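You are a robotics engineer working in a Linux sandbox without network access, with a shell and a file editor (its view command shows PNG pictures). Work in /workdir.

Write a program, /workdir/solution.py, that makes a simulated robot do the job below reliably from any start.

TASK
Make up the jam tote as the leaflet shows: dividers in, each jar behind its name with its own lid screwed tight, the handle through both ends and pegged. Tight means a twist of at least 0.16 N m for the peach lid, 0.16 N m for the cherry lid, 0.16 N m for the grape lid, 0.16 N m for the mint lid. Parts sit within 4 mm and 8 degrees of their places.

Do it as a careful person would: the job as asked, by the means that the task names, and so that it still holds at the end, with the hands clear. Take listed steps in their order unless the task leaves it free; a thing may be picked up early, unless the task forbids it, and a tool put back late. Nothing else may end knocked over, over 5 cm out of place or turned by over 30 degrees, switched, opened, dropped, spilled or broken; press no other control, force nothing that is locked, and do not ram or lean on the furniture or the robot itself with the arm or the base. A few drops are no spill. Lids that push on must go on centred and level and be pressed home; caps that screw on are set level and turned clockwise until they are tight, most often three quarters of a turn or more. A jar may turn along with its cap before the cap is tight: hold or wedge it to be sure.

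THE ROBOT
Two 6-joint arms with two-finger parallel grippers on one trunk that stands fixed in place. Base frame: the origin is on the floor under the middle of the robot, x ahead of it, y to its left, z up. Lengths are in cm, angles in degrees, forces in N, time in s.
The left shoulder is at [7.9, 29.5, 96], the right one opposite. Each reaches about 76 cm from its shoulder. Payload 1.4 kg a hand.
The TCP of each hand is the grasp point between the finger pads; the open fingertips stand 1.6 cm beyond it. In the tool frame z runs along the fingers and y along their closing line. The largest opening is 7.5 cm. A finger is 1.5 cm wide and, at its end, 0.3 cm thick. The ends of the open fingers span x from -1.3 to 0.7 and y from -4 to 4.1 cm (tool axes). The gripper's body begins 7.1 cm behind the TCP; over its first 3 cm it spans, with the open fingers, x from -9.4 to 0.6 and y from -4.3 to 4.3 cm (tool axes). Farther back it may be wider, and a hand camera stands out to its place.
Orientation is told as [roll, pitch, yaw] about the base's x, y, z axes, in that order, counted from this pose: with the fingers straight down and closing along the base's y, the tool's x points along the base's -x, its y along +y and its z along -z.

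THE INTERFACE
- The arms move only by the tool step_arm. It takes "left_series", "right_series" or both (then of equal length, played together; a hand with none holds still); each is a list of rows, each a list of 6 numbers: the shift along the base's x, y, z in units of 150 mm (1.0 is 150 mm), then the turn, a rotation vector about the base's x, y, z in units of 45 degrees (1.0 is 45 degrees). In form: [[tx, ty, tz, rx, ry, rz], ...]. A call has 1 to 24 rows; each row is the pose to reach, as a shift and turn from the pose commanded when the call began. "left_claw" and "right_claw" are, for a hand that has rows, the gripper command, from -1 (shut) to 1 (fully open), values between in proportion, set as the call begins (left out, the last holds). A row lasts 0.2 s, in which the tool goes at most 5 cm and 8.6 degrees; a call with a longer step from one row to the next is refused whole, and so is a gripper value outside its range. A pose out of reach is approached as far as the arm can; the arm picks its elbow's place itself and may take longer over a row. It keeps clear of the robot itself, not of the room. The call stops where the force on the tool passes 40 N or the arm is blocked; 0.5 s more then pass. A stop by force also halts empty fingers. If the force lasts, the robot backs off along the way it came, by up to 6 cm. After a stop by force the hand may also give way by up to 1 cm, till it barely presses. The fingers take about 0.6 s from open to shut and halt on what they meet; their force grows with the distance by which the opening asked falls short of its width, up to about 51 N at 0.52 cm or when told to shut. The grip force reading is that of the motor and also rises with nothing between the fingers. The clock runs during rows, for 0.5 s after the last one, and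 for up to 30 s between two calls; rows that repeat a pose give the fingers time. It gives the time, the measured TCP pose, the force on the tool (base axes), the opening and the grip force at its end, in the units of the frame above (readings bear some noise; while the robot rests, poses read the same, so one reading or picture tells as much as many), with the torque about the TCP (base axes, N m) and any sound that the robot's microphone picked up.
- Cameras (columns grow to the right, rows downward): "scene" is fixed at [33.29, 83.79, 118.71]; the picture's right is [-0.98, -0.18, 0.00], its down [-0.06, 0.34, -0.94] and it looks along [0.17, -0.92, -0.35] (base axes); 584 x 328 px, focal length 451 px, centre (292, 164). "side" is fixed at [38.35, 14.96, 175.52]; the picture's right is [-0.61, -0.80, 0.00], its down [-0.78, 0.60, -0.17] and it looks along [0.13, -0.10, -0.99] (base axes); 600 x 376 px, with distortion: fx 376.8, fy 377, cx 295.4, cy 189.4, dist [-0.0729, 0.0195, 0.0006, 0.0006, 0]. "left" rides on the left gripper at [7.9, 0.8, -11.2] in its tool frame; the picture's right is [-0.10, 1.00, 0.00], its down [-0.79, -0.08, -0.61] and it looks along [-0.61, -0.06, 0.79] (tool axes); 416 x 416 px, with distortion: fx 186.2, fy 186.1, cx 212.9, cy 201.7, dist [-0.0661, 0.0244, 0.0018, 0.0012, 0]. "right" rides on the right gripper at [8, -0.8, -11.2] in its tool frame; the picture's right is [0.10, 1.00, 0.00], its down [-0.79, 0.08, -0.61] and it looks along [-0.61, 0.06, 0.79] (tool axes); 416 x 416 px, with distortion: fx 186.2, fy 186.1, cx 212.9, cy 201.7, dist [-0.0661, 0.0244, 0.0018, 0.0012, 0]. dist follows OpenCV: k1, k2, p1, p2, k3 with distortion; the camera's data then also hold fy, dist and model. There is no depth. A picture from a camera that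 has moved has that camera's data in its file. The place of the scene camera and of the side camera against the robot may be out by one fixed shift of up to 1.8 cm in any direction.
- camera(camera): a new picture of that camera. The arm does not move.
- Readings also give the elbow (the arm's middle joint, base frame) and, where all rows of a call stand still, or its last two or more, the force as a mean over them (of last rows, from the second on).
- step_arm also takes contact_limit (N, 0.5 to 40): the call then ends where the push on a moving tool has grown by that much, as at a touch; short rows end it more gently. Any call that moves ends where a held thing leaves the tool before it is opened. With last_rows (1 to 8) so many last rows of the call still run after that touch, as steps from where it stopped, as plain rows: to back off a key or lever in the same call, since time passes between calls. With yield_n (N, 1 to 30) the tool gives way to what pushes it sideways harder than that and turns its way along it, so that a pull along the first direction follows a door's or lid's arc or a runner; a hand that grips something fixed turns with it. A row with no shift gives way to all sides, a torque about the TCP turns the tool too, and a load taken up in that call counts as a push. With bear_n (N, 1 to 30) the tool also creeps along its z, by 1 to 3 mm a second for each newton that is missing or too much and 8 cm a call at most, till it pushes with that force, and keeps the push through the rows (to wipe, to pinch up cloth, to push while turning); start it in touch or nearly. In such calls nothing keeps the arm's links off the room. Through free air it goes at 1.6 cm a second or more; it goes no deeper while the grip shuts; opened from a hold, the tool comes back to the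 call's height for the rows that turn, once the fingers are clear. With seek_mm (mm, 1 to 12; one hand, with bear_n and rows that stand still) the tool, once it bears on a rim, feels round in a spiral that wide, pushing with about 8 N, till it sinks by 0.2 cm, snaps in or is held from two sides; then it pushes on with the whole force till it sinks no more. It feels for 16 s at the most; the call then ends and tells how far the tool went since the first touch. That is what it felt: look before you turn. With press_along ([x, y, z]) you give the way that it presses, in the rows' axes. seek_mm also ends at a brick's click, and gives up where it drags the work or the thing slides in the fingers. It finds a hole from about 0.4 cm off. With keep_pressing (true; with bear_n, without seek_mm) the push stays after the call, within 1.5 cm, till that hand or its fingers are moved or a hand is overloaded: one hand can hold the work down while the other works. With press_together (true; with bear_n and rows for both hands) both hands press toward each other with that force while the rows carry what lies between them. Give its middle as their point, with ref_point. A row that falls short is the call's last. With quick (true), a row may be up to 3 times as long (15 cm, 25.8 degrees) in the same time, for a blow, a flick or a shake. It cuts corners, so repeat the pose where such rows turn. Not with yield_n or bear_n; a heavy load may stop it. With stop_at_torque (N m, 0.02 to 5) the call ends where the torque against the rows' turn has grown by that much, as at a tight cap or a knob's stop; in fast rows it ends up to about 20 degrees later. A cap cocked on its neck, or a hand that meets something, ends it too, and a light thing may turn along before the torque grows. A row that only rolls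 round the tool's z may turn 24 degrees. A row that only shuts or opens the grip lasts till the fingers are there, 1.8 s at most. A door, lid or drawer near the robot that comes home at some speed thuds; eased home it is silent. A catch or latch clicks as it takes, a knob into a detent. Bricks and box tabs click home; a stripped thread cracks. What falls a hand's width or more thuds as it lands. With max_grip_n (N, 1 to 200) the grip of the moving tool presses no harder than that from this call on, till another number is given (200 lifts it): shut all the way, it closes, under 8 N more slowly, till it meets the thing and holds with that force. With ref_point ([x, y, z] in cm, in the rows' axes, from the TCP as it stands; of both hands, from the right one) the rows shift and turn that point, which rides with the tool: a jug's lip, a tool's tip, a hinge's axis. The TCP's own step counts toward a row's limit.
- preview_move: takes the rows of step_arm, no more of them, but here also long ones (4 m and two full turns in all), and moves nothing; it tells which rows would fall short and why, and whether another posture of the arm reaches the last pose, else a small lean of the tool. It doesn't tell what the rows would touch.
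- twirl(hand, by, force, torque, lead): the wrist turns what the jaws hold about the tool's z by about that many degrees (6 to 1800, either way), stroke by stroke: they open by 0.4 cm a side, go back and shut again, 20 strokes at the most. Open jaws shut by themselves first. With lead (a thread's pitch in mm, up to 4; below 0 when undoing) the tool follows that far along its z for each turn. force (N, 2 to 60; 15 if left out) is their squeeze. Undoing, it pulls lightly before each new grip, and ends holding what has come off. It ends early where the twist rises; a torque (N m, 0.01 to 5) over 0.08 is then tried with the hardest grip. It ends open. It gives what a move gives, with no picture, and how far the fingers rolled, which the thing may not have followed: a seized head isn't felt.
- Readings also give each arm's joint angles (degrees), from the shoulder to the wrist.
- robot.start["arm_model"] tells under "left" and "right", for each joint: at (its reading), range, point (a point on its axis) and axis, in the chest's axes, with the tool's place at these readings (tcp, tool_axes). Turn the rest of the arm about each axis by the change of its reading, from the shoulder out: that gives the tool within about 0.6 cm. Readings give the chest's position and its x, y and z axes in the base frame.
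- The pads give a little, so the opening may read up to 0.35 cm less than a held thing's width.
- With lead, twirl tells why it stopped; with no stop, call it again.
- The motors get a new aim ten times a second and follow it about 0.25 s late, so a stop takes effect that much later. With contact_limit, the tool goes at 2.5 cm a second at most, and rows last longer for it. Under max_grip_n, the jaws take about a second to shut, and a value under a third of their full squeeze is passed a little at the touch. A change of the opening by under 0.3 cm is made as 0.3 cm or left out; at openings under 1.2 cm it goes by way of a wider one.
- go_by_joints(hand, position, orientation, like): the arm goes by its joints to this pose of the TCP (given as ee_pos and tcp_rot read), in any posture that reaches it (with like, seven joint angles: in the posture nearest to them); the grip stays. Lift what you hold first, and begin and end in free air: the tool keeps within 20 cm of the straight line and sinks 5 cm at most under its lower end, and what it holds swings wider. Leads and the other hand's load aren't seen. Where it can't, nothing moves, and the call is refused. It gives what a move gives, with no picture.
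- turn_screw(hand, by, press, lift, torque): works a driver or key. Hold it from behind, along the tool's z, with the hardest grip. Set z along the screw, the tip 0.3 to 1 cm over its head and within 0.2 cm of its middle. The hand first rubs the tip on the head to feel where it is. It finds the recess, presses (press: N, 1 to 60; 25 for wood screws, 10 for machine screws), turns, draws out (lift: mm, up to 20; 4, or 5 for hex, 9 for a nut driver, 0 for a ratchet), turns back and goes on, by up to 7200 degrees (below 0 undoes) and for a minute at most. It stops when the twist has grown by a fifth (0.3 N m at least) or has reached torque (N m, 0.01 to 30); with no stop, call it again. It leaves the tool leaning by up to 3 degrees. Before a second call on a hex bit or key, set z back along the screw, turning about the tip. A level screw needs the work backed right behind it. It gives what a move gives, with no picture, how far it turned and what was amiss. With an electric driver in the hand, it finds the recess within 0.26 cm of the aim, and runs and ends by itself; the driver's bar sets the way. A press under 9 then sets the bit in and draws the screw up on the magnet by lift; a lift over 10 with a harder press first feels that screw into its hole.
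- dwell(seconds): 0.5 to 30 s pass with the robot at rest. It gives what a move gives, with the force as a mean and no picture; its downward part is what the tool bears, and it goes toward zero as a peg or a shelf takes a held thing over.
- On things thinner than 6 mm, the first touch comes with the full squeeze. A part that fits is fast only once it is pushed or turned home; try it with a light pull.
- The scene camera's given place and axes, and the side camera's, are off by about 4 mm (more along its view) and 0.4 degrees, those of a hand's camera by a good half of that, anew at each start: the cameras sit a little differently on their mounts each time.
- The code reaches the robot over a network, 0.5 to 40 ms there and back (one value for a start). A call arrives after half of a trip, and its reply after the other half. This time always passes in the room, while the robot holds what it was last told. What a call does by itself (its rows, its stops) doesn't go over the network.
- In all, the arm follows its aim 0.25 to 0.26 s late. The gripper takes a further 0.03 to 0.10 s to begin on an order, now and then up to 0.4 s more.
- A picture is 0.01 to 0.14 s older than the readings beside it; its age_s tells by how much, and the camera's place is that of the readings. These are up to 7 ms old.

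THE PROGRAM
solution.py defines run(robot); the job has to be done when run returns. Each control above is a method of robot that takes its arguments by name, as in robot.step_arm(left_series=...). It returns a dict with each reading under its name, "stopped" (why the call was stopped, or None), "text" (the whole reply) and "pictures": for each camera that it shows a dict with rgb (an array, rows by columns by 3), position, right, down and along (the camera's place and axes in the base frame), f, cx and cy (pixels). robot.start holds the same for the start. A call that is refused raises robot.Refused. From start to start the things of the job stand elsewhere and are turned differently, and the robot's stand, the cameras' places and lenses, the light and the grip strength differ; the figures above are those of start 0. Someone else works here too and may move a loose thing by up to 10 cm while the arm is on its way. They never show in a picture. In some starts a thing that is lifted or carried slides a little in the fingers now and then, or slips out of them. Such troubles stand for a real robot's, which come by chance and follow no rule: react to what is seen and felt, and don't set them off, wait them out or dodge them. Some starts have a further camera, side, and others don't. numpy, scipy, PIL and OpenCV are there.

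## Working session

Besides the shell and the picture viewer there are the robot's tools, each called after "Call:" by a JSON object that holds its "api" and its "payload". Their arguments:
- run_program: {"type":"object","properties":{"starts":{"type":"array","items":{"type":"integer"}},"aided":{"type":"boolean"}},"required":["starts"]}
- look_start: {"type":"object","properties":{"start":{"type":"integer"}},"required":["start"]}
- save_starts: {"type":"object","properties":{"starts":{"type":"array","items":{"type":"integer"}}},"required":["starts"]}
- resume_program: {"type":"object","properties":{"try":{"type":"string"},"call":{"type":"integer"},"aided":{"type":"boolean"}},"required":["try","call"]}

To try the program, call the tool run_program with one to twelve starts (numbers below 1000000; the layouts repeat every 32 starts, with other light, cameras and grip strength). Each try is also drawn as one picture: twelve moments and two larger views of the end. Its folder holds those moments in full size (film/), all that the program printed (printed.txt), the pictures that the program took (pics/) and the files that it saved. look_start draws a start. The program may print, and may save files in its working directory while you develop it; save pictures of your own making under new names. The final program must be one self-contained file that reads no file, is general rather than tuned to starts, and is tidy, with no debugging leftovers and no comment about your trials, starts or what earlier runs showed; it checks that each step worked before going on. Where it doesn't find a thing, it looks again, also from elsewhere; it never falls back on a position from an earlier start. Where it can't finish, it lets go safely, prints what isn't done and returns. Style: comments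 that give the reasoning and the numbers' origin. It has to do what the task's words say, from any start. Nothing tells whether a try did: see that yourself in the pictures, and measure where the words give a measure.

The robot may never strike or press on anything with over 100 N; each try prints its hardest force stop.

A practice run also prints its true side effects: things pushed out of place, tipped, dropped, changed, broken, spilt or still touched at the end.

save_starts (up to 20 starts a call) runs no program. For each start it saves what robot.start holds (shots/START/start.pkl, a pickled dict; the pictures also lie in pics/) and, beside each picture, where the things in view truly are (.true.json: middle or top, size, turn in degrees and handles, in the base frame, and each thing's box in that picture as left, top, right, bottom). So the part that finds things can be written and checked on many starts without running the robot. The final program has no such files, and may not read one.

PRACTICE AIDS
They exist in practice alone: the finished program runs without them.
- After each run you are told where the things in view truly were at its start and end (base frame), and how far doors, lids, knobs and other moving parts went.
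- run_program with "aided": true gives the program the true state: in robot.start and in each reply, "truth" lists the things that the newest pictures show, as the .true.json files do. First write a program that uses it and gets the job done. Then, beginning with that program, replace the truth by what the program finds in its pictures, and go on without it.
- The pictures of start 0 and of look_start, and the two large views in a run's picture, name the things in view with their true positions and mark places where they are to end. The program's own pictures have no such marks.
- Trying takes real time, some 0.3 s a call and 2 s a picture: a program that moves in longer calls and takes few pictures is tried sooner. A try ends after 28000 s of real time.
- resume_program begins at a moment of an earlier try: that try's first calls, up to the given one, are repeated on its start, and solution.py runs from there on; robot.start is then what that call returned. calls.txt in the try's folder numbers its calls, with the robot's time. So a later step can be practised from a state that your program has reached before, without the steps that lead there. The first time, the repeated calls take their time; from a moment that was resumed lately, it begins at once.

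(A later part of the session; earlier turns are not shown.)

```bash
cd /workdir; cat src/75_paths.py src/80_looking.py src/90_job.py tools/hook.py
```

```text
# ---------------------------------------------------------------- keeping clear

RNG = np.random.default_rng(1)
ROOM = 1.3  # clearance on the way, where the hand strays by up to a centimetre
NO_BALLS = np.zeros((0, 4))


def load_balls(thing, grip):
    """A thing's edges as points in the frame of the tool that holds it with `grip` (thing in tool)."""
    points = thing.solid.points[::7]
    return np.c_[apply(grip, points), np.zeros(len(points))]


def arm_balls(arm, q, balls):
    """Hand balls (tool frame) and balls along the links in the world, for a stack of joint angles."""
    T, joints, axes = arm.chain(np.atleast_2d(q))
    hand = balls[:, :3] @ T[:, :3, :3].transpose(0, 2, 1) + T[:, None, :3, 3]
    shoulder, elbow, pitch, wrist = joints[:, 1:5].transpose(1, 0, 2)
    # The forearm starts 6 cm above the elbow, and the yaw motor stands out 10 cm from the wrist.
    crook = elbow + 6 * unit(np.cross(pitch - elbow, axes[:, 2]))
    links = [np.linspace(a, b, n, axis=1) for a, b, n in (((shoulder + elbow) / 2, elbow, 4), (crook, pitch, 7),
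                                                         (wrist, wrist - 6.5 * axes[:, 4], 3))]
    return np.concatenate([hand, *links], 1), np.r_[balls[:, 3], np.full(14, 3.7)]


def own_balls(arm, gap=None, coarse=False):
    balls = hand_balls(arm.gap if gap is None else gap)
    if coarse:
        balls = np.vstack([balls[:-len(BODY_BALLS):3], BODY_BALLS])
    return np.vstack([balls, load_balls(arm.held, arm.held.local)]) if arm.held else balls


def clearance(world, arm, q, balls, skip=(), others=None, reach=2.5):
    """The least distance (up to `reach`) from an arm to everything else, for a stack of joint angles.
    `others` are joint angles of the other arm to keep clear of instead of its present ones."""
    points, radii = arm_balls(arm, q, balls)
    count, points = len(points), points.reshape(-1, 3)
    radii = np.tile(radii, count)
    x, y, z = points.T
    # Off the board nothing is modelled, so stay high: the leaflet leans behind it, things may lie
    # beside it, and the robot's stand is in front.
    far = np.minimum.reduce([np.maximum(z + 0.8, -21 - x), 0.89 * (18.5 - x) + 0.45 * z,
                             np.maximum.reduce([33 - np.abs(y), z - 10.5, -12 - x]), x + 56])
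    solids = [(BOARD, np.eye(4))] + [(t.solid, t.T) for t in world.known if t not in skip and not t.rides_on(arm)]
    low = np.flatnonzero(z - radii < max(apply(T, s.middle)[2] + s.radius for s, T in solids[1:] or solids) + reach)
    for shape, T in solids:
        far[low] = np.minimum(far[low], shape.distance(apply(inv(T), points[low]), radii[low] + reach))
    if others is None or len(others):
        centres, sizes = arm_balls(arm.other, arm.other.q if others is None else others, own_balls(arm.other, coarse=True))
        sizes, centres = np.tile(sizes, len(centres)) + 1.5, centres.reshape(-1, 3)
        near = np.flatnonzero(box_distance(points, centres.min(0), centres.max(0)) < radii + sizes.max() + reach)
        far[near] = np.minimum(far[near], (cdist(points[near], centres) - sizes).min(1))
    return np.minimum((far - radii).reshape(count, -1).min(1), reach)


def span(arm, a, b):
    """About how far the farthest part of the hand goes between two postures."""
    A, B = arm.pose(a), arm.pose(b)
    return max(norm(B[:3, 3] - A[:3, 3]), 0.3 * np.abs(b - a).max(), 15 * norm(twist(A, B)[3:]))


def standoff(world, arm, T, balls, skip=()):
    """A pose in the open from which the tool can go straight to T."""
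    back = -T[:3, 2] * (1, 1, 0)
    shifts = np.array([(side[0], side[1], up) for up in (2, 3.5, 6, 9) for side in
                       [(0, 0), *(k * unit(back)[:2] for k in (1.5, 3)), (1.5, 0), (-1.5, 0), (0, 1.5), (0, -1.5)]])
    shares = np.linspace(0, 1, 7)
    q, leeway = arm.solve(poses(T[:3, 3] + shifts[:, None] * shares[:, None], T[:3, :3]))
    clear = clearance(world, arm, q.reshape(-1, 6), balls, skip).reshape(len(shifts), -1)
    merit = (np.minimum(clear[:, -1], ROOM + 0.3) + 3 * np.minimum(clear - clear[:, :1], 0).min(1)
             + np.minimum(clear, 0.8).mean(1) - 0.02 * np.linalg.norm(shifts, axis=1) - 9 * (leeway.min(1) < 1))
    return shifted(T, shifts[merit.argmax()])


def route(world, arm, goal):
    """Postures to pass on the way to a goal: none, one or two, each leg straight in the joints."""
    balls, start = own_balls(arm, coarse=True), arm.q
    ends = clearance(world, arm, np.array([start, goal]), balls)
    checked = {}

    def free(a, b):
        if (a, b) not in checked:
            q = np.linspace(nodes[a], nodes[b], int(span(arm, nodes[a], nodes[b]) / 1.2) + 3)
            # Next to a tight start or goal the full room cannot be asked for.
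            need = np.minimum.reduce([np.full(len(q), ROOM)] + [
                room - 0.15 + 0.1 * np.abs(q - end).max(1) for room, end in zip(ends, (start, goal))])
            checked[a, b] = (clearance(world, arm, q, balls, reach=ROOM + 0.1) > need - 1e-6).all()
        return checked[a, b]

    nodes = [start, goal]
    if free(0, 1):
        return [goal]
    for width in (1.0, 2.0, 3.0):
        shares = RNG.choice([0, 0, 0.25, 0.5, 0.75, 1, 1], 70)[:, None]
        T = arm.pose(start + shares * (goal - start) + RNG.normal(size=(70, 6)) * 4 * (width - 1))
        T[:, :3, 3] += RNG.normal(size=(70, 3)) * (1.5 * width) + np.outer(RNG.uniform(2, 8 + 6 * width, 70), (-0.3, 0, 1))
        q, leeway = arm.solve(T)
        q = q[leeway > 3]
        nodes += list(q[clearance(world, arm, q, balls) > ROOM + 0.3]) if len(q) else []
        places = np.hstack([arm.pose(np.array(nodes))[:, :3, 3], 0.2 * np.array(nodes)])
        d = cdist(places, places)
        cost = d[0][:, None] + d + d[1][None] + 3 * (d > 0)
        budget = len(checked) + 160
        for a, b in zip(*np.unravel_index(np.argsort(cost, None), cost.shape)):
            if min(a, b) > 1 and free(0, a) and free(b, 1) and (a == b or free(a, b)):
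                return [nodes[i] for i in dict.fromkeys((a, b, 1))]
            if len(checked) > budget:
                break
    raise Trouble(f"no free way for the {arm.side} arm")


def swing(arm, postures, pace=2.6):
    """Moves straight in the joints from posture to posture."""
    path, last = [], arm.q
    for q in postures:
        path += list(last + np.outer(eased(int(span(arm, last, q) / pace) + 2), q - last))
        last = q
    if not arm.follow(path, hold=2):
        raise Trouble(f"the {arm.side} arm was stopped: {arm.reply['stopped']}")


def withdraw(world, arm):
    """Takes the hand out into the open, if it is close to something."""
    balls = own_balls(arm)
    if clearance(world, arm, arm.q, balls)[0] < ROOM:
        arm.follow(arm.line(standoff(world, arm, arm.T, balls)), free=False)


def travel(world, arm, T):
    """Takes the tool to a pose in the open."""
    goal, leeway = arm.solve(T)
    if leeway < 0:
        raise Trouble(f"out of the {arm.side} arm's reach")
    withdraw(world, arm)
    swing(arm, route(world, arm, goal))


# ---------------------------------------------------------------- where to look from


def park(world, arm):
    T = arm.base @ pose((31, arm.sign * 32, 101), aimed(-arm.sign * 10, 15))
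    if norm(twist(arm.T, T)[:3]) > 3:
        travel(world, arm, T)


def viewpoint(world, arm, points, postures=None, distance=18, scene=None):
    """A tool pose from which the arm's camera sees most of some points from close by. With the
    `postures` of the other arm, it keeps clear of them and looks across that arm's line of sight."""
    n, target = 8000, points.mean(0)
    R = aimed(RNG.uniform(-140, 140, n), RNG.uniform(-15, 50, n), RNG.uniform(-25, 25, n))
    # The fingers fill the picture's lower half, so the target goes into the upper one.
    rays = unit(np.c_[RNG.uniform(-0.55, 0.55, n), RNG.uniform(-0.7, -0.25, n), np.ones(n)])
    ranges = distance * RNG.uniform(0.85, 1.9, n)
    T = poses(target - np.einsum("nij,nj->ni", R, apply(arm.mount, rays * ranges[:, None])), R)
    T, ranges = np.concatenate([arm.T[None], T]), np.r_[0, ranges]
    eyes = (T @ arm.mount)[:, :3, 3]
    ranges[0] = norm(eyes[0] - target)
    q, leeway = arm.solve(T)
    merit = (-ranges / distance - 0.002 * np.abs(q - arm.q).max(1) + 0.01 * np.minimum(leeway, 15)
             - 0.01 * np.maximum(np.abs(q[:, 4]) - 60, 0))
    merit[0] += 0.2  # staying saves a move
    scene = list(scene or world.shapes())
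    if postures is not None:
        tool = arm.other.pose(postures[0])
        across = np.cross(unit(target - eyes), unit(target - (tool @ arm.other.mount)[:3, 3]))
        merit += 1.5 * np.minimum(np.linalg.norm(across, axis=1), 0.85)
    else:
        tool = arm.other.T
    scene += [(shape, tool @ T) for shape, T in hand_shapes(arm.other.gap)]
    order = np.flatnonzero(leeway > 5)
    # A first sieve with a few balls leaves out what is plainly too near the other arm.
    centres, sizes = arm_balls(arm.other, arm.other.q if postures is None else postures, BODY_BALLS)
    for ball in BODY_BALLS[[0, 3, 12, 15, -1]]:
        gaps = cdist(T[order] @ np.r_[ball[:3], 1] @ np.eye(4, 3), centres.reshape(-1, 3)) - np.tile(sizes, len(centres))
        order = order[gaps.min(1) > ball[3] + 3]
    order = order[np.argsort(-merit[order])]
    best, best_merit, tried = None, -np.inf, 0
    for part in np.array_split(order, len(order) // 40 + 1):
        for i in part[clearance(world, arm, q[part], own_balls(arm, coarse=True), others=postures) > ROOM + 0.5]:
            camera = T[i] @ arm.mount
            local = apply(inv(camera), points)
            own = [(shape, T[i] @ U) for shape, U in hand_shapes(arm.gap)]
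            seen = (arm.lens.inside(arm.lens.project(local), 15)
                    & (cast(scene + own, camera, unit(local))[0] > np.linalg.norm(local, axis=1) - 0.3))
            value = merit[i] + 1.5 * np.log(seen.mean() + 0.02)
            if value > best_merit:
                best, best_merit = T[i], value
            tried += 1
        if tried > 50:
            break
    if best is None:
        raise Trouble(f"no place for the {arm.side} camera")
    return best


def outline(shape, T, around=None, radius=np.inf):
    """Some dozens of points on a shape's edges, in the world, near a point if one is given."""
    points = apply(T, shape.points)
    if around is not None:
        points = points[np.linalg.norm(points - around, axis=1) < radius]
    return points[::len(points) // 40 + 1]


def inspect(world, arm, points, focus=(), distance=18):
    """Takes an arm's camera to some points and looks at them."""
    T = viewpoint(world, arm, points, distance=distance)
    if norm(twist(arm.T, T)) > 0.1:
        travel(world, arm, T)
    return world.look(arm, focus=focus)


def search_for(world, things, views=()):
    """Finds things in the given views, or else in new ones from all over the board."""
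    missing = [t for t in things if not (views and world.find(t, views))]
    fresh = len(world.views)
    for x, y in ((-8, -6), (-6, 14), (-6, -18), (8, -12), (8, 14), (0, 0), (-14, 24), (-14, -24)):
        if not missing:
            return
        arm = world.left if y > 0 else world.right
        if abs(arm.other.T[1, 3] - y) < 25 and not arm.other.held:
            park(world, arm.other)
        patch = np.array([(x + dx, y + dy, 1.5) for dx in (-6, 0, 6) for dy in (-7, 0, 7)])
        if inspect(world, arm, patch, distance=22):
            views = world.views[max(fresh, len(world.views) - 3):]
            missing = [t for t in missing if not world.find(t, views)]
    if missing:
        raise Trouble("cannot find the " + ", the ".join(t.name for t in missing))


def survey(world):
    """Looks over the table from high up with both hands, and finds the board and all the parts."""
    robot, pictures = world.robot, {arm: [] for arm in world.arms}
    for arm in world.arms:
        swing(arm, [arm.solve(pose((40, arm.sign * 14, 101), aimed(-arm.sign * 8, 12)))[0]])
        pictures[arm].append(arm.picture())
    fixed = [Picture(data) for name, data in robot.start["pictures"].items() if name not in ("left", "right")]
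    base = inv(find_board(fixed + [taken[0] for taken in pictures.values()]))
    for arm in world.arms:
        arm.base = base
        world.align_camera(arm, pictures[arm] + [arm.lens])
    for x, y, z, course, tilt in ((None,) * 5, (-11, 19, 21, 25, 22), (-15, 10, 27, 0, 5)):
        for arm in world.arms:
            if x is not None:
                swing(arm, [arm.solve(pose((x, arm.sign * y, z), aimed(-arm.sign * course, tilt)))[0]])
            world.look(arm)
        if len(world.views) >= 4:
            break
    if not world.views:
        raise Trouble("cannot find the board")
    search_for(world, world.things, list(world.views))


# ---------------------------------------------------------------- the job


def fit_into_tote(world, thing, goal, point, yaws, width, force, cm, degrees):
    """Takes a divider or a jar at a point and sets it into the tote at a goal in the tote's frame."""
    tote = world.tote
    arm = place(world, thing, grips_at(point, yaws, TILTS), width, force, tote, goal, yaws, WALL_Z - FLOOR_Z, cm, degrees)
    withdraw(world, arm)
    world.look(arm, arm.other, focus=[tote, thing])
    print(thing.name, twist(goal, thing.local) * [1, 1, 1, 57, 57, 57], thing.support)


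def work(world):
    if not world.known:
        survey(world)
    for divider, y in zip(sorted(world.dividers, key=lambda d: -d.T[1, 3]), SLOT_Y):
        if divider.parent is None:
            fit_into_tote(world, divider, pose((0, y, FLOOR_Z)), (0, 0, 2.5), (0, 180), DIVIDER_T, 200,
                          (0.06, 0.06, 0.15), (2.5, 1.5, 0.7))
            save_state('divider')
    for flavour in ("peach", "mint", "grape", "cherry"):
        if world.jars[flavour].parent is None:
            fit_into_tote(world, world.jars[flavour], pose((0, CELL_Y[flavour], FLOOR_Z)), (0, 0, 5.05), ROUND, 3.9, 30,
                          (0.12, 0.12, 0.2), (2, 2, 10))
            save_state('jar')
    for jar in world.jars.values():
        jar.put(world.tote.T @ pose(np.r_[jar.local[:2, 3], FLOOR_Z]), world.tote, (0.15, 0.15, 0.02), [0.3] * 3)
    for flavour in ("peach", "mint", "grape", "cherry"):
        if world.lids[flavour].parent is None:
            set_lid(world, flavour)
            save_state('lid')
        if not getattr(world.lids[flavour], 'tight', False):
            screw_lid(world, flavour)
            save_state('tight')


def run(robot):
    work(World(robot))
# ---- dev hooks (never part of the final program)
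import pickle, time, traceback, builtins
np.set_printoptions(suppress=True, linewidth=200, precision=2)
_log = open('dev.txt', 'w'); _N = [0, 0]; _W = [None]
def dev(*a): builtins.print('[%d]' % _N[0], *a, file=_log, flush=True)
def print(*a, **k): dev('PRINT', *a); builtins.print(*a, **k)
_TW = np.array([1, 1, 1, 57.3, 57.3, 57.3])
class _Robot:
    def __init__(s, r): s.r = r; s.start = r.start; s.Refused = r.Refused; s.truth = None
    def __getattr__(s, n):
        def call(**k):
            o = getattr(s.r, n)(**k); _N[0] += 1
            if o.get('stopped'): dev('STOPPED', o['stopped'])
            extra = [l for l in o['text'].split('\n') if n != 'camera' and ('reach' in l or not l.startswith(('left', 'right', 'clock', 'chest', 'truth', 'stop')))]
            if extra: dev('TEXT', extra)
            if n == 'camera' and o.get('truth'): s.truth = o['truth']
            return o
        return call
def _draw(m, k, scale=2):
    pic = m.views[k][0].what; im = cv2.resize(pic.rgb.astype(np.uint8), None, fx=scale, fy=scale, interpolation=cv2.INTER_CUBIC)
    n = np.cumsum([0] + [len(e.owner) for e in m.edges])
    for p, h in zip(m.edges[k].pixels, m.hit[n[k]:n[k + 1]]):
        cv2.circle(im, tuple(np.round(((p + .5) * scale - .5) * 4).astype(int)), 2, (0, 255, 0) if h > .4 else (255, 0, 255), -1, cv2.LINE_AA, 2)
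    return im[:300 * scale]
_look = World.look
def _look2(self, *arms, focus=(), **k):
    T0 = [a.T for a in arms]; F0 = [t.T for t in focus]; t0 = time.process_time()
    ok = _look(self, *arms, focus=focus, **k); m = self.match; m.linearise()
    cv2.imwrite('look%04d.jpg' % _N[0], np.hstack([_draw(m, i) for i in range(len(arms))])[..., ::-1], [1, 88])
    dev('look', ok, '%.1fs' % (time.process_time() - t0), *['%s %.2f/%d %s' % (a.side[0], *m.support(view=i), twist(T, a.T)[:3]) for i, (a, T) in enumerate(zip(arms, T0))],
        *['| %s %.2f/%d %s' % (t.name, *t.support, twist(T, t.T) * _TW) for t, T in zip(focus, F0)])
    return ok
World.look = _look2
def _wrap(name, after=None):
    f = globals()[name]
    def g(*a, **k):
        n0 = _N[0]; t0 = time.process_time()
        try: r = f(*a, **k)
        except Trouble as e: dev(name, 'TROUBLE', e); raise
        dev(name, 'calls', _N[0] - n0, '%.1fs' % (time.process_time() - t0), after(r, *a, **k) if after else '')
        return r
    globals()[name] = g
def _ct(T): return 'at %s course %.0f tilt %.0f' % (T[:3, 3], heading(np.cross(T[:3, 1], EZ)), angle(T[:3, 2], -EZ))
_wrap('settle', lambda r, w, arm, goal, point, *a, **k: (r, twist(arm.T @ pose(point), goal @ pose(point)) * _TW))
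_wrap('travel', lambda r, w, arm, T, **k: '%s %s q %s err %s' % (arm.side, _ct(T), arm.q.round(), twist(arm.T, T)[:3]))
_wrap('pick', lambda r, w, arm, thing, *a, **k: '%s %s gap %.2f' % (arm.side, thing.name, arm.gap))
for _n in ('set_in', 'survey', 'search_for'): _wrap(_n)
_wrap('press_home', lambda r, arm, goal, host, *a, **k: (r, twist(host.T @ goal, arm.held.T) * _TW))
_init = World.__init__
def _init2(self, robot): _init(self, robot); _W[0] = self
World.__init__ = _init2
def save_state(tag):
    w = _W[0]; r = w.robot; keep = (w.views, getattr(w, 'match', None)); w.views, w.match, w.robot = [], None, None
    for a in w.arms: a.robot = None; a.lens.rgb = None; a.reply = {'stopped': None, 'text': ''}
    import copyreg, io
    shapes = {id(v): k for k, v in _shapes().items()}
    class P(pickle.Pickler):
        def persistent_id(s, o):
            if isinstance(o, Shape): return shapes[id(o)]
            if isinstance(o, type) and o.__name__ in _CLS and o is globals()[o.__name__]: return 'cls:' + o.__name__
    with open('state_%04d_%s.pkl' % (_N[0], tag), 'wb') as f: P(f).dump(w)
    w.views, w.match = keep; w.robot = r
    for a in w.arms: a.robot = r
    dev('STATE', tag)
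_CLS = ('World', 'Arm', 'Thing', 'Filter', 'Kinematics', 'Picture')
def _shapes(): return dict(TOTE=TOTE, BAR=BAR, DIVIDER=DIVIDER, PEG=PEG, GLASS=GLASS, **{'J' + k: v for k, v in JARS.items()}, **{'L' + k: v for k, v in LIDS.items()})
def load_state(data, robot):
    import io
    class U(pickle.Unpickler):
        def persistent_load(s, k): return globals()[k[4:]] if k.startswith('cls:') else _shapes()[k]
    w = U(io.BytesIO(data)).load(); w.robot = robot; _W[0] = w
    for a in w.arms: a.robot = robot; a.kin.low[2] = 26
    return w
_run = run
def truth(w, key):
    dev('TRUTH', *['%s %s yaw %s tilt %s;' % (t['name'], t['centre'], t.get('yaw'), t.get('tilt')) for t in w.robot.truth or [] if key in t['name'] or t['name'] == 'wooden tote'])
def run(robot):
    try:
        if 'STATE' in globals():
            import base64, zlib
            _N[0] = STATE[0]; r = _Robot(robot); w = load_state(zlib.decompress(base64.b64decode(STATE[1])), r); work(w)
        else: _run(_Robot(robot))
    except Exception: dev(traceback.format_exc()); builtins.print(traceback.format_exc()[-400:])
    try: save_state('end')
    except Exception: dev(traceback.format_exc())
def rel(world, f):
    t = {t['name']: t for t in world.robot.truth or []}
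    j, l = t.get(f + ' jam jar'), t.get(f + ' lid')
    if j and l: dev('REL', wrap(l['yaw'] - j['yaw']), j['yaw'], j['centre'], l['centre'], l['tilt'], *[(x['centre'], x['yaw']) for n, x in t.items() if 'tote' in n and 'leaf' not in n])
_log2 = open('moves.txt', 'w'); _follow = Arm.follow
def _follow2(self, path, push=None, joints=None, **k):
    q0 = self.q.copy(); T0 = self.T; r = _follow(self, path, push=push, joints=joints, **k); goal = np.array(path)[-1]
    builtins.print('[%d]' % _N[0], self.side[0], 'q', self.q.round(1), 'asked', goal - q0, 'first', np.array(path)[0] - q0, 'miss', self.q - goal, 'j', ''.join(map(str, joints * 1)) if joints is not None else '-', 'xyz miss', twist(self.pose(goal), self.T)[:3], 'F', self.force, file=_log2, flush=True)
    return r
Arm.follow = _follow2
```

```bash
cd /workdir; cat src/85_handling.py src/87_lids.py
```

```text
# ---------------------------------------------------------------- gripping and setting in

GRIP_POINT = np.array([0.05, 0, 0.9])  # on the pads, near enough to the tips for low things
ROUND, TILTS = np.arange(-180, 180, 5.0), np.arange(15, 65, 5)
SHOULDER = np.arange(6) == 1
# For a small correction joints back off and come again. The three pitch joints do so together, as
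# for a pull along the arm, which makes the errors of their aims cancel.
BACK_OFF = np.array([0.6, -1.1, 2.2, -1.1, 1.3, 1.5])
JOINT_SETS = np.array(list(itertools.product((False, True), repeat=4)))[:, [0, 1, 1, 1, 2, 3]]


def grips_at(point, yaws, tilts):
    """Tool poses in a thing's frame that pinch it at a point: one row per tilt, one column per yaw."""
    R = aimed(np.asarray(yaws, float)[None], np.asarray(tilts, float)[:, None])
    return poses(np.asarray(point) - R @ GRIP_POINT, R)


def rate(world, arm, T, gap, skip, rise=3.0, strict=True):
    """The merit of tool poses: room for the fingers and the hand, there and `rise` higher, and for
    the joints. Poses that will not do get -inf."""
    stack = T.reshape(-1, 4, 4)
    q, leeway = arm.solve(stack)
    above, leeway_above = arm.solve(pose((0, 0, rise)) @ stack)
    leeway = np.minimum(leeway, leeway_above)
    merit = (0.5 * np.log(np.clip(leeway, 1, 25) / 25) + 0.4 - 0.001 * np.abs(q[:, 4:]).sum(1)
             - 0.01 * np.maximum(np.abs(q[:, 4]) - 60, 0) + np.log(np.clip(q[:, 2], 20, 65) / 65))
    merit[leeway < (5 if strict else 1)] = -np.inf
    fingers = hand_balls(gap)[:-len(BODY_BALLS)]
    for balls, least, enough, weight in ((BODY_BALLS, 0.3, 2.2, 0.8), (fingers, 0.03, 0.8, 0.7)):
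        k = np.flatnonzero(merit > -np.inf)
        if len(k):
            room = np.minimum(*(clearance(world, arm, p[k], balls, skip, [], enough) for p in (q, above)))
            gain = weight * np.log(np.maximum(room + 0.15, 0.01) / (enough + 0.15)) + 1
            merit[k] += np.where(room > (least if strict else -0.15), gain, -np.inf)
    return merit.reshape(T.shape[:-2])


def choose_grip(world, thing, grips, opening, goal_merit, arms=None):
    """The arm and the grip that do best both where the thing is and where it is to go.
    goal_merit(arm) rates each row of grips for the latter."""
    best = -np.inf, None, None
    for arm in arms or world.arms:
        here, there = rate(world, arm, thing.T @ grips, opening, [thing]), goal_merit(arm)
        merit = here + there[:, None] + np.minimum(here, there[:, None])
        row, column = np.unravel_index(merit.argmax(), merit.shape)
        if merit[row, column] > best[0]:
            best = merit[row, column], arm, grips[row, column]
    return best[1:]


def settle(world, arm, goal, point, cm, degrees, tries=10, skip=()):
    """Brings a point of the tool to where the goal pose has it, within tolerances along and about
    the world's axes. Joints stick, so those that help back off and come again."""
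    weights, shift = 1 / np.r_[cm, np.multiply(degrees, DEG)], pose(point)
    balls = own_balls(arm)
    for attempt in range(tries + 1):
        T = arm.T
        miss = weights * twist(T @ shift, goal @ shift)
        if norm(miss) < 1 + 0.04 * attempt or attempt == tries:
            return norm(miss) < 1.6
        J = arm.jacobian(arm.q)
        J = weights[:, None] * np.vstack([J[:3] + np.cross(J[3:].T, T[:3, :3] @ point).T, J[3:]])
        # The pitch joints stay put only if they last moved together.
        sets = JOINT_SETS[1:] if abs(arm.way[1:4] @ np.sign(BACK_OFF[1:4])) == 3 else JOINT_SETS[JOINT_SETS[:, 1]]
        parts = J * sets[:, None]
        steps = (np.linalg.pinv(parts) @ miss) * sets
        left = ((miss - steps @ J.T) ** 2).sum(1) + 0.6 * (parts @ arm.noise(arm.q) * parts).sum((1, 2))
        joints, step = sets[left.argmin()], steps[left.argmin()]
        aim = arm.q + step
        # Each comes from the side that has room, by choice from the side that it came from before.
        ways = np.unique((2.0 * JOINT_SETS - 1) * joints, axis=0)
        backs = np.vstack([k * (ways * BACK_OFF - 0.3 * SHOULDER * joints) for k in (1, 0.5)])
        room = clearance(world, arm, np.vstack([aim, aim + backs]), balls, skip, reach=1.0)
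        merit = (5 * np.minimum(room[1:] - min(room[0], 0.4), 0) + 0.3 * (np.arange(len(backs)) < len(ways))
                 - 0.02 * (np.sign(backs) * (arm.way + 2 * np.sign(step) * (np.abs(step) > 1))).sum(1))
        back = backs[merit.argmax()] * (merit.max() > -0.3)
        arm.follow([aim + back], joints=joints, hold=2)
        arm.follow(aim + np.outer((0.45, 0.12, 0), arm.q - aim), joints=joints, hold=2)


def approach(world, arm, T, gap=None):
    """Goes to the open place before a tool pose, with the other arm out of the way."""
    if gap is not None and not np.isclose(arm.gap, gap, atol=0.3):
        withdraw(world, arm)
        arm.grip(gap)
    before = standoff(world, arm, T, own_balls(arm))
    if clearance(world, arm, arm.solve(np.array([before, T]))[0], own_balls(arm), world.things).min() < \
            clearance(world, arm, arm.solve(np.array([before, T]))[0], own_balls(arm), world.things, []).min():
        park(world, arm.other)
    try:
        travel(world, arm, before)
    except Trouble:
        park(world, arm.other)
        travel(world, arm, before)


def seen(thing, least=0.4):
    return thing.support[0] > least and thing.support[1] >= 12


def confirm(world, arm, thing):
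    """Looks whether a thing is still where it was; if not, finds it anew. True if it has stayed."""
    before = thing.T
    thing.disturb(1.0)
    if not (world.look(arm, focus=[thing]) and seen(thing)):
        search_for(world, [thing], world.views[-1:])
    moved = twist(before, thing.T)
    return norm(moved[:3]) < 0.8 and norm(moved[3:]) < 8 * DEG


def pick(world, arm, thing, grip, opening, width, force, tolerance=0.15):
    """Takes a thing with a grip given in its frame, and lifts it clear."""
    approach(world, arm, thing.T @ grip, opening)
    if not confirm(world, arm, thing):
        raise Trouble(f"the {thing.name} was moved")
    for attempt in range(3):
        arm.follow(arm.line(shifted(thing.T @ grip, (0, 0, 0.25)), 0.8), hold=2)
        if not confirm(world, arm, thing):
            raise Trouble(f"the {thing.name} was moved")
        if settle(world, arm, thing.T @ grip, GRIP_POINT, [tolerance] * 3, [2.5] * 3, 4):
            break
        withdraw(world, arm)
    arm.grip(0, force, rows=7)
    if abs(arm.gap - (width - 0.12)) > 0.3:
        arm.grip(opening)
        thing.disturb(2)
        raise Trouble(f"the fingers missed the {thing.name}")
    take_over(arm, thing, inv(grip))
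    up = arm.line(standoff(world, arm, arm.T, own_balls(arm)))
    arm.follow(up, free=False)


def take(world, thing, grips, width, force, goal_merit):
    """Gets a thing into a hand, unless it is in one already, and gives that arm."""
    if thing.parent in world.arms:
        return thing.parent
    opening = min(width + 1.8, WIDEST)
    arm, grip = choose_grip(world, thing, grips, opening, goal_merit)
    if arm is None:
        raise Trouble(f"the {thing.name} is out of reach")
    pick(world, arm, thing, grip, opening, width, force)
    return arm


def take_over(arm, thing, planned):
    """The pads centre the thing between them; along them it stays where it was."""
    local = inv(arm.T) @ thing.T
    point = apply(inv(planned), GRIP_POINT)
    local[1, 3] -= apply(local, point)[1]
    arm.held = thing
    arm.lags.fade("payload", 0)
    thing.put(arm.T @ local, arm, [0.15] * 3, [2.5] * 3)


def let_go(arm, gap, parent):
    thing, T = arm.held, arm.held.T
    arm.grip(gap)
    arm.held = None
    thing.put(T, parent, [0.15] * 3, [2] * 3)


def watch(world, arm, T, places, points):
    """Puts the other arm's camera where it sees the points, while this arm works at the tool poses
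    `places` with the held thing at T."""
    scene = world.shapes([arm.held]) + [(arm.held.shape, T)]
    view = viewpoint(world, arm.other, points, arm.solve(np.array(places))[0], scene=scene)
    if norm(twist(arm.other.T, view)) > 0.1:
        travel(world, arm.other, view)


def check_hold(world, arm, *focus):
    """Looks with both cameras at the held thing and at where it goes."""
    thing = arm.held
    if arm.gap < 0.1 or arm.reply["stopped"]:
        raise Trouble(f"the {thing.name} slipped out")
    thing.disturb(0.7)
    if not world.look(arm, arm.other, focus=[*focus, thing]):
        raise Trouble("the pictures do not fit")


def bring(world, arm, goal, host, depth, places=()):
    """Carries the held thing to above its seat in a host, and has both cameras look at it.
    `places` are further tool poses that the other arm has to leave free."""
    thing = arm.held
    over = shifted(host.T @ goal, (0, 0, depth + 0.6))
    tool = over @ inv(thing.local)
    approach(world, arm, tool)
    watch(world, arm, over, [tool, arm.T, shifted(tool, -depth * EZ), *places],
          np.vstack([outline(thing.shape, over), outline(host.shape, host.T, over[:3, 3], 4.5)]))
    check_hold(world, arm, *dict.fromkeys([world.tote, host]))


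def dip_shift(arm, point, drop):
    """How a point of the tool moves when the shoulder alone lowers it by `drop`, and by what angle."""
    J = arm.jacobian(arm.q)[:, 1]
    way = J[:3] + np.cross(J[3:], arm.T[:3, :3] @ point)
    return way * drop / -way[2], drop / -way[2]


def set_in(world, arm, goal, host, depth, cm, degrees, hover=0.35):
    """Lowers the held thing into a seat `depth` deep, at pose `goal` in the frame of `host`.
    The last millimetres before the rim are made by the shoulder alone, since joints that start
    again stray sideways."""
    thing = arm.held
    tool = lambda up: shifted(host.T @ goal, (0, 0, up)) @ inv(thing.local)
    height = lambda: apply(inv(host.T @ goal), thing.T[:3, 3])[2]
    for attempt in range(6):
        arm.follow(arm.line(tool(depth + hover + 0.3), 0.8), hold=2)
        for _ in range(3):
            check_hold(world, arm, host)
            point, before = thing.local[:3, 3], arm.q
            aim = shifted(tool(depth), -dip_shift(arm, point, max(height() - depth, 0.2))[0] * (1, 1, 0) + hover * EZ)
            settle(world, arm, aim, point, cm, degrees)
            if np.abs(arm.q - before).max() < 1.0:
                break
        for _ in range(3):
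            arm.follow([arm.q + SHOULDER * dip_shift(arm, point, min(height() - depth + 0.65, 1.2))[1]],
                       joints=SHOULDER, free=False, hold=2)
            if height() < depth - 0.35:
                break
        host.disturb(0.3)
        if height() < depth - 0.35:
            return
    raise Trouble(f"the {thing.name} does not go in")


def press_home(arm, goal, host, force=3.0):
    """Lowers the held thing the rest of the way, straight down from where it has entered."""
    thing = arm.held
    height = lambda: apply(inv(host.T @ goal), thing.T[:3, 3])[2]
    for extra in (0, 0.2, 0.5):
        aim = shifted(host.T @ goal, -extra * EZ) @ inv(thing.local)
        arm.follow(arm.line(aim, 0.6), push=np.r_[0, 0, -force * (extra > 0), 0, 0, 0], free=False, hold=2)
        if height() < 0.12:
            break
    host.disturb(0.7)
    return height() < 0.3


def best_turn(world, arm, goal, yaws, gap, rise=3.0):
    """The turn about its own z in which the held thing is best set down at a goal."""
    options = poses(np.zeros(3), turns(2, np.asarray(yaws, float)))
    merit = rate(world, arm, goal @ options @ inv(arm.held.local), gap, [], rise, False)
    if merit.max() == -np.inf:
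        raise Trouble(f"no room to set the {arm.held.name} down")
    return options[merit.argmax()]


def place(world, thing, grips, width, force, host, goal, yaws, depth, cm, degrees):
    """Takes a thing, sets it into its seat in a host at any of some turns, and lets go. Gives the arm."""
    release = width + 0.8
    arm = take(world, thing, grips, width, force,
               lambda arm: rate(world, arm, host.T @ goal @ grips, release, [thing], min(depth + 0.6, 3)).max(1))
    goal = goal @ best_turn(world, arm, host.T @ goal, yaws, release, min(depth + 0.6, 3))
    bring(world, arm, goal, host, depth)
    set_in(world, arm, goal, host, depth, cm, degrees)
    press_home(arm, goal, host)
    let_go(arm, release, host)
    return arm


# ---------------------------------------------------------------- lids
# No hand can reach the tote with its fingers upright, and the posts and neighbours leave little
# room, so a lid is turned in strokes, the slanted hand swinging round it. Nothing can hold a jar in
# its cell; pressing it on the tote's floor does, with about 0.012 N m for each newton.

LID_REST, LID_SEAT = 4.6, 4.3  # a lid's underside above the jar's foot: set on, and screwed home
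LID_OPENING = 5.3
THREAD = 290  # degrees of strokes to the seat: 250 of thread, and the jar creeps along a little
STILL_PRESS = 15
TIGHT = 0.24  # N m as read: the 0.16 that is asked, plus 0.08 that joint friction may add
COURSES = np.arange(-180, 180, 2.5)


def lid_grips(courses, tilts):
    """Grips 2 mm short of the lid's middle, which keeps the fingertips off the tote's ends."""
    grips = grips_at((0, 0, 1.05), courses, tilts)
    grips[..., :3, 3] -= 0.2 * unit(grips[..., :3, 2] * (1, 1, 0))
    return grips


def cell(flavour):
    """A jar's place in the tote; at the ends 0.5 mm off the middle, so that its lid clears the post."""
    return pose((0, np.clip(CELL_Y[flavour], -7.9, 7.9), FLOOR_Z))


def lid_place(world, flavour, height=LID_SEAT):
    """The lid's pose on its jar, square to the board."""
    return pose(apply(world.jars[flavour].T, height * EZ))


def course(T):
    return heading(np.cross(T[:3, 1], EZ))


def arcs(world, arm, flavour, tilts):
    """For each tilt, the best range of courses over which a hand can turn a lid: (merit, from, to)."""
    found, skip = [], [world.lids[flavour], world.jars[flavour]]
    for row in rate(world, arm, lid_place(world, flavour) @ lid_grips(COURSES, tilts), LID_OPENING, skip, 0.4):
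        best = -np.inf, 0, 0
        for a, b in np.flatnonzero(np.diff(np.r_[0, row > -np.inf, 0])).reshape(-1, 2):
            for low, high in itertools.combinations(range(a, b), 2):
                if 3 <= high - low <= 28:
                    best = max(best, (np.log(high - low) + 0.4 * row[low:high + 1].min(), COURSES[high], COURSES[low]))
        found.append(best)
    return np.array(found)


def swings(arm, T, axis, angles, drift=np.zeros(3)):
    """Poses and joint angles that swing the tool about the vertical through a point, which drifts."""
    T = np.array([shifted(about(axis, turn(EZ, a)) @ T, drift * a / angles[-1]) for a in angles])
    q, leeway = arm.solve(T)
    if leeway.min() < 0:
        raise Trouble("a turn is out of reach")
    return T, q


def stroke(world, arm, flavour, degrees, force, drift=np.zeros(3)):
    """Turns the gripped lid clockwise while bearing down on it, and steers it by `drift`. Gives the
    angle made and the twist (N m) felt at the end. A hard press eases to STILL_PRESS by then, since
    an arm that rests under more reports that it is blocked."""
    start, axis = arm.T, world.lids[flavour].T[:3, 3]
    shares = np.linspace(0, 1, int(max(degrees / 4, force / 2)) + 3)
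    T, q = swings(arm, start, axis, -degrees * shares, drift)
    down = -np.outer(np.interp(shares, (0, 0.25, 0.75, 1), (4, force, force, min(force, STILL_PRESS))), EZ)
    push = np.c_[down, np.cross(axis - T[:, :3, 3], down) / 100]
    felt = 0.0
    if arm.follow(q, push=push, hold=0):
        felt = arm.torque[2] + np.cross(T[-1, :3, 3] - axis, arm.force)[2] / 100
        dev('F', arm.force, arm.torque)
        arm.follow(q[[-1] * 3], push=np.outer((0.6, 0.2, 0), push[-1]), joints=np.zeros(6, bool))
    world.jars[flavour].disturb()
    world.lids[flavour].disturb()
    world.tote.disturb(0.3)
    return -twist(start, arm.T)[5] / DEG, felt


def check_lid(world, flavour, highest, *arms):
    """Looks whether a lid sits level and centred on its jar, and no higher than it should."""
    lid, jar = world.lids[flavour], world.jars[flavour]
    if not (world.look(*arms, focus=[jar, lid]) and seen(lid)):
        raise Trouble(f"the {lid.name} is not on its jar")
    x, y, z = lid.local[:3, 3]
    if np.hypot(x, y) > 0.3 or z > highest or angle(lid.T[:3, 2], EZ) > 5:
        raise Trouble(f"the {lid.name} sits askew")


def set_lid(world, flavour):
    """Sets a lid on its jar."""
    lid, jar = world.lids[flavour], world.jars[flavour]
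    arm = place(world, lid, lid_grips(ROUND, TILTS), 2 * LID_R, 200, jar, pose((0, 0, LID_REST)), ROUND,
                JAR_H - LID_REST, (0.08, 0.08, 0.15), (1.2, 1.2, 6))
    check_lid(world, flavour, LID_REST + 0.2, arm, arm.other)
    lid.put(jar.T @ pose((0, 0, lid.local[2, 3])), jar, (0.02, 0.02, 0.08), [0.3] * 3)
    withdraw(world, arm)


def straddle(world, arm, flavour, start, tilt):
    """Brings the open fingers round a lid that is on its jar."""
    lid, jar = world.lids[flavour], world.jars[flavour]
    grip = lambda: pose(lid.T[:3, 3]) @ lid_grips([start], [tilt])[0, 0]
    back = wrap(start - course(arm.T))
    before = about(lid.T[:3, 3], turn(EZ, -back)) @ grip()
    if norm(twist(arm.T, before)[:3]) > 0.8 or abs(back) > 80:
        approach(world, arm, grip(), LID_OPENING)
        confirm(world, arm, world.tote)
        arm.follow(arm.line(grip(), 0.8), hold=2)
    elif abs(back) > 2:
        arm.follow(swings(arm, before, lid.T[:3, 3], back * eased(int(abs(back) / 4) + 3))[1], hold=2)
    check_lid(world, flavour, LID_REST + 0.2, arm)
    if not settle(world, arm, grip(), GRIP_POINT, (0.25, 0.25, 0.2), (3, 3, 5), 4):
        raise Trouble(f"the fingers do not get round the {lid.name}")
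    arm.grip(0)
    if abs(arm.gap - 2 * LID_R) > 0.45:
        arm.grip(LID_OPENING)
        raise Trouble(f"the fingers missed the {lid.name}")


def best_arc(world, flavour):
    """The arm and the tilt that turn a lid best; an arm that is there already is preferred."""
    at = world.lids[flavour].T[:3, 3]
    merit = np.array([arcs(world, arm, flavour, TILTS)[:, 0] + 0.3 * (norm(arm.T[:3, 3] - at) < 3)
                      * (np.abs(TILTS - angle(arm.T[:3, 2], -EZ)) < 2.5) for arm in world.arms])
    if merit.max() == -np.inf:
        raise Trouble(f"no room to turn the {flavour} lid")
    which, row = np.unravel_index(merit.argmax(), merit.shape)
    return world.arms[which], TILTS[row]


def screw_lid(world, flavour):
    """Runs a lid down its thread under a light press, then tightens it under a hard one."""
    lid, jar = world.lids[flavour], world.jars[flavour]
    arm, tilt = best_arc(world, flavour)
    _, start, end = arcs(world, arm, flavour, [tilt])[0]
    force, firm, bias = 24, 0, np.zeros(3)
    while firm < 4:
        if lid.turned > 3 * THREAD:
            raise Trouble(f"the {lid.name} does not get tight")
        straddle(world, arm, flavour, start, tilt)
        off = (world.tote.T @ cell(flavour) - jar.T)[:3, 3] * (1, 1, 0)
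        bias = np.clip(bias + 0.4 * off, -0.6, 0.6)
        hard = lid.turned > THREAD
        made, felt = stroke(world, arm, flavour, min(start - end, 40 if hard else 70), force if hard else 9, off + bias)
        dev('stroke', flavour, arm.side, tilt, start, end, 'made %.0f total %.0f felt %.2f' % (made, lid.turned + made, felt), force, 'lid z %.2f' % lid.local[2, 3], 'off', off[:2], bias[:2]); rel(world, flavour)
        arm.grip(LID_OPENING)
        lid.turned += max(made, 5)
        firm += hard
        if not hard and lid.turned > THREAD: save_state('seat')
    check_lid(world, flavour, LID_SEAT + 0.15, arm); rel(world, flavour)
    lid.tight = True
    withdraw(world, arm)
```

```bash
cd /workdir; for d in runs/*; do echo "$d $(stat -c '%y' $d/calls.txt 2>/dev/null | cut -c12-19) calls=$(wc -l < $d/calls.txt 2>/dev/null) pics=$(ls $d/pics/*.png 2>/dev/null | wc -l) first=$(ls -tr --time-style=+%T -l $d $d/pics 2>/dev/null| awk 'NF>5{print $6}' | sort | head -1) $(tail -1 $d/calls.txt | cut -c1-60)"; done; ls runs/030_start0 | grep -v look; nproc
```

```text
runs/003_start9  calls= pics=4 first=00:00:00 
runs/004_start0 00:00:00 calls=52 pics=31 first=00:00:00 52 41.7 s camera
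runs/005_start0 00:00:00 calls=82 pics=33 first=00:00:00 82 210.7 s camera
runs/006_start0 00:00:00 calls=47 pics=6 first=00:00:00 47 46.6 s camera
runs/007_start0 00:00:00 calls=150 pics=48 first=00:00:00 150 206.8 s camera
runs/008_start0 00:00:00 calls=160 pics=8 first=00:00:00 160 150.5 s camera
runs/009_start0 00:00:00 calls=45 pics=4 first=00:00:00 45 71.5 s step_arm
runs/009_start1 00:00:00 calls=45 pics=4 first=00:00:00 45 73.2 s step_arm
runs/009_start2 00:00:00 calls=45 pics=4 first=00:00:00 45 73.2 s step_arm
runs/010_start0 00:00:00 calls=122 pics=4 first=00:00:00 122 174.9 s step_arm
runs/010_start1 00:00:00 calls=123 pics=4 first=00:00:00 123 179.7 s step_arm
runs/010_start2 00:00:00 calls=120 pics=4 first=00:00:00 120 176.4 s step_arm
runs/011_start0 00:00:00 calls=11 pics=10 first=00:00:00 11 11.5 s camera
runs/011_start11 00:00:00 calls=11 pics=10 first=00:00:00 11 13.4 s camera
runs/011_start12 00:00:00 calls=11 pics=10 first=00:00:00 11 15.2 s camera
runs/011_start16 00:00:00 calls=11 pics=10 first=00:00:00 11 13.7 s camera
runs/011_start18 00:00:00 calls=11 pics=10 first=00:00:00 11 15.3 s camera
runs/011_start21 00:00:00 calls=11 pics=10 first=00:00:00 11 15.2 s camera
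runs/011_start4 00:00:00 calls=11 pics=10 first=00:00:00 11 13.2 s camera
runs/011_start9 00:00:00 calls=11 pics=10 first=00:00:00 11 15.4 s camera
runs/012_start0 00:00:00 calls=269 pics=80 first=00:00:00 269 468.9 s step_arm
runs/013_start0 00:00:00 calls=19 pics=12 first=00:00:00 19 34.0 s step_arm
runs/014_start0 00:00:00 calls=93 pics=28 first=00:00:00 93 158.3 s step_arm
runs/015_start0 00:00:00 calls=386 pics=72 first=00:00:00 386 697.4 s step_arm
runs/016_start0 00:00:00 calls=382 pics=14 first=00:00:00 382 710.7 s camera
runs/017_start0 00:00:00 calls=329 pics=1 first=00:00:00 329 587.7 s step_arm
runs/018_start0 00:00:00 calls=381 pics=17 first=00:00:00 381 642.2 s step_arm
runs/019_start0 00:00:00 calls=376 pics=17 first=00:00:00 376 632.8 s step_arm
runs/020_start0 00:00:00 calls=402 pics=11 first=00:00:00 402 739.4 s camera
runs/021_start0 00:00:00 calls=291 pics=11 first=00:00:00 291 499.9 s step_arm
runs/022_start0 00:00:00 calls=291 pics=11 first=00:00:00 291 498.4 s step_arm
runs/023_start0 00:00:00 calls=436 pics=38 first=00:00:00 436 767.9 s step_arm
runs/024_start0 00:00:00 calls=10 pics=4 first=00:00:00 10 6.0 s preview_move
runs/025_start0 00:00:00 calls=229 pics=4 first=00:00:00 229 460.5 s step_arm
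runs/026_start0 00:00:00 calls=52 pics=4 first=00:00:00 52 69.1 s dwell
runs/027_start0 00:00:00 calls=170 pics=4 first=00:00:00 170 337.8 s dwell
runs/028_start0 00:00:00 calls=363 pics=4 first=00:00:00 363 777.2 s step_arm
runs/029_start0 00:00:00 calls=273 pics=84 first=00:00:00 273 503.7 s step_arm
runs/030_start0 00:00:00 calls=456 pics=110 first=00:00:00 456 712.7 s camera
calls.txt
dev.txt
film
film.png
moves.txt
pics
printed.txt
solution.py
state_0110_divider.pkl
state_0216_divider.pkl
state_0258_jar.pkl
state_0300_jar.pkl
state_0331_jar.pkl
state_0365_jar.pkl
state_0449_lid.pkl
state_0456_end.pkl
2bash: runs/003_start9/calls.txt: No such file or directory
tail: cannot open 'runs/003_start9/calls.txt' for reading: No such file or directory
```

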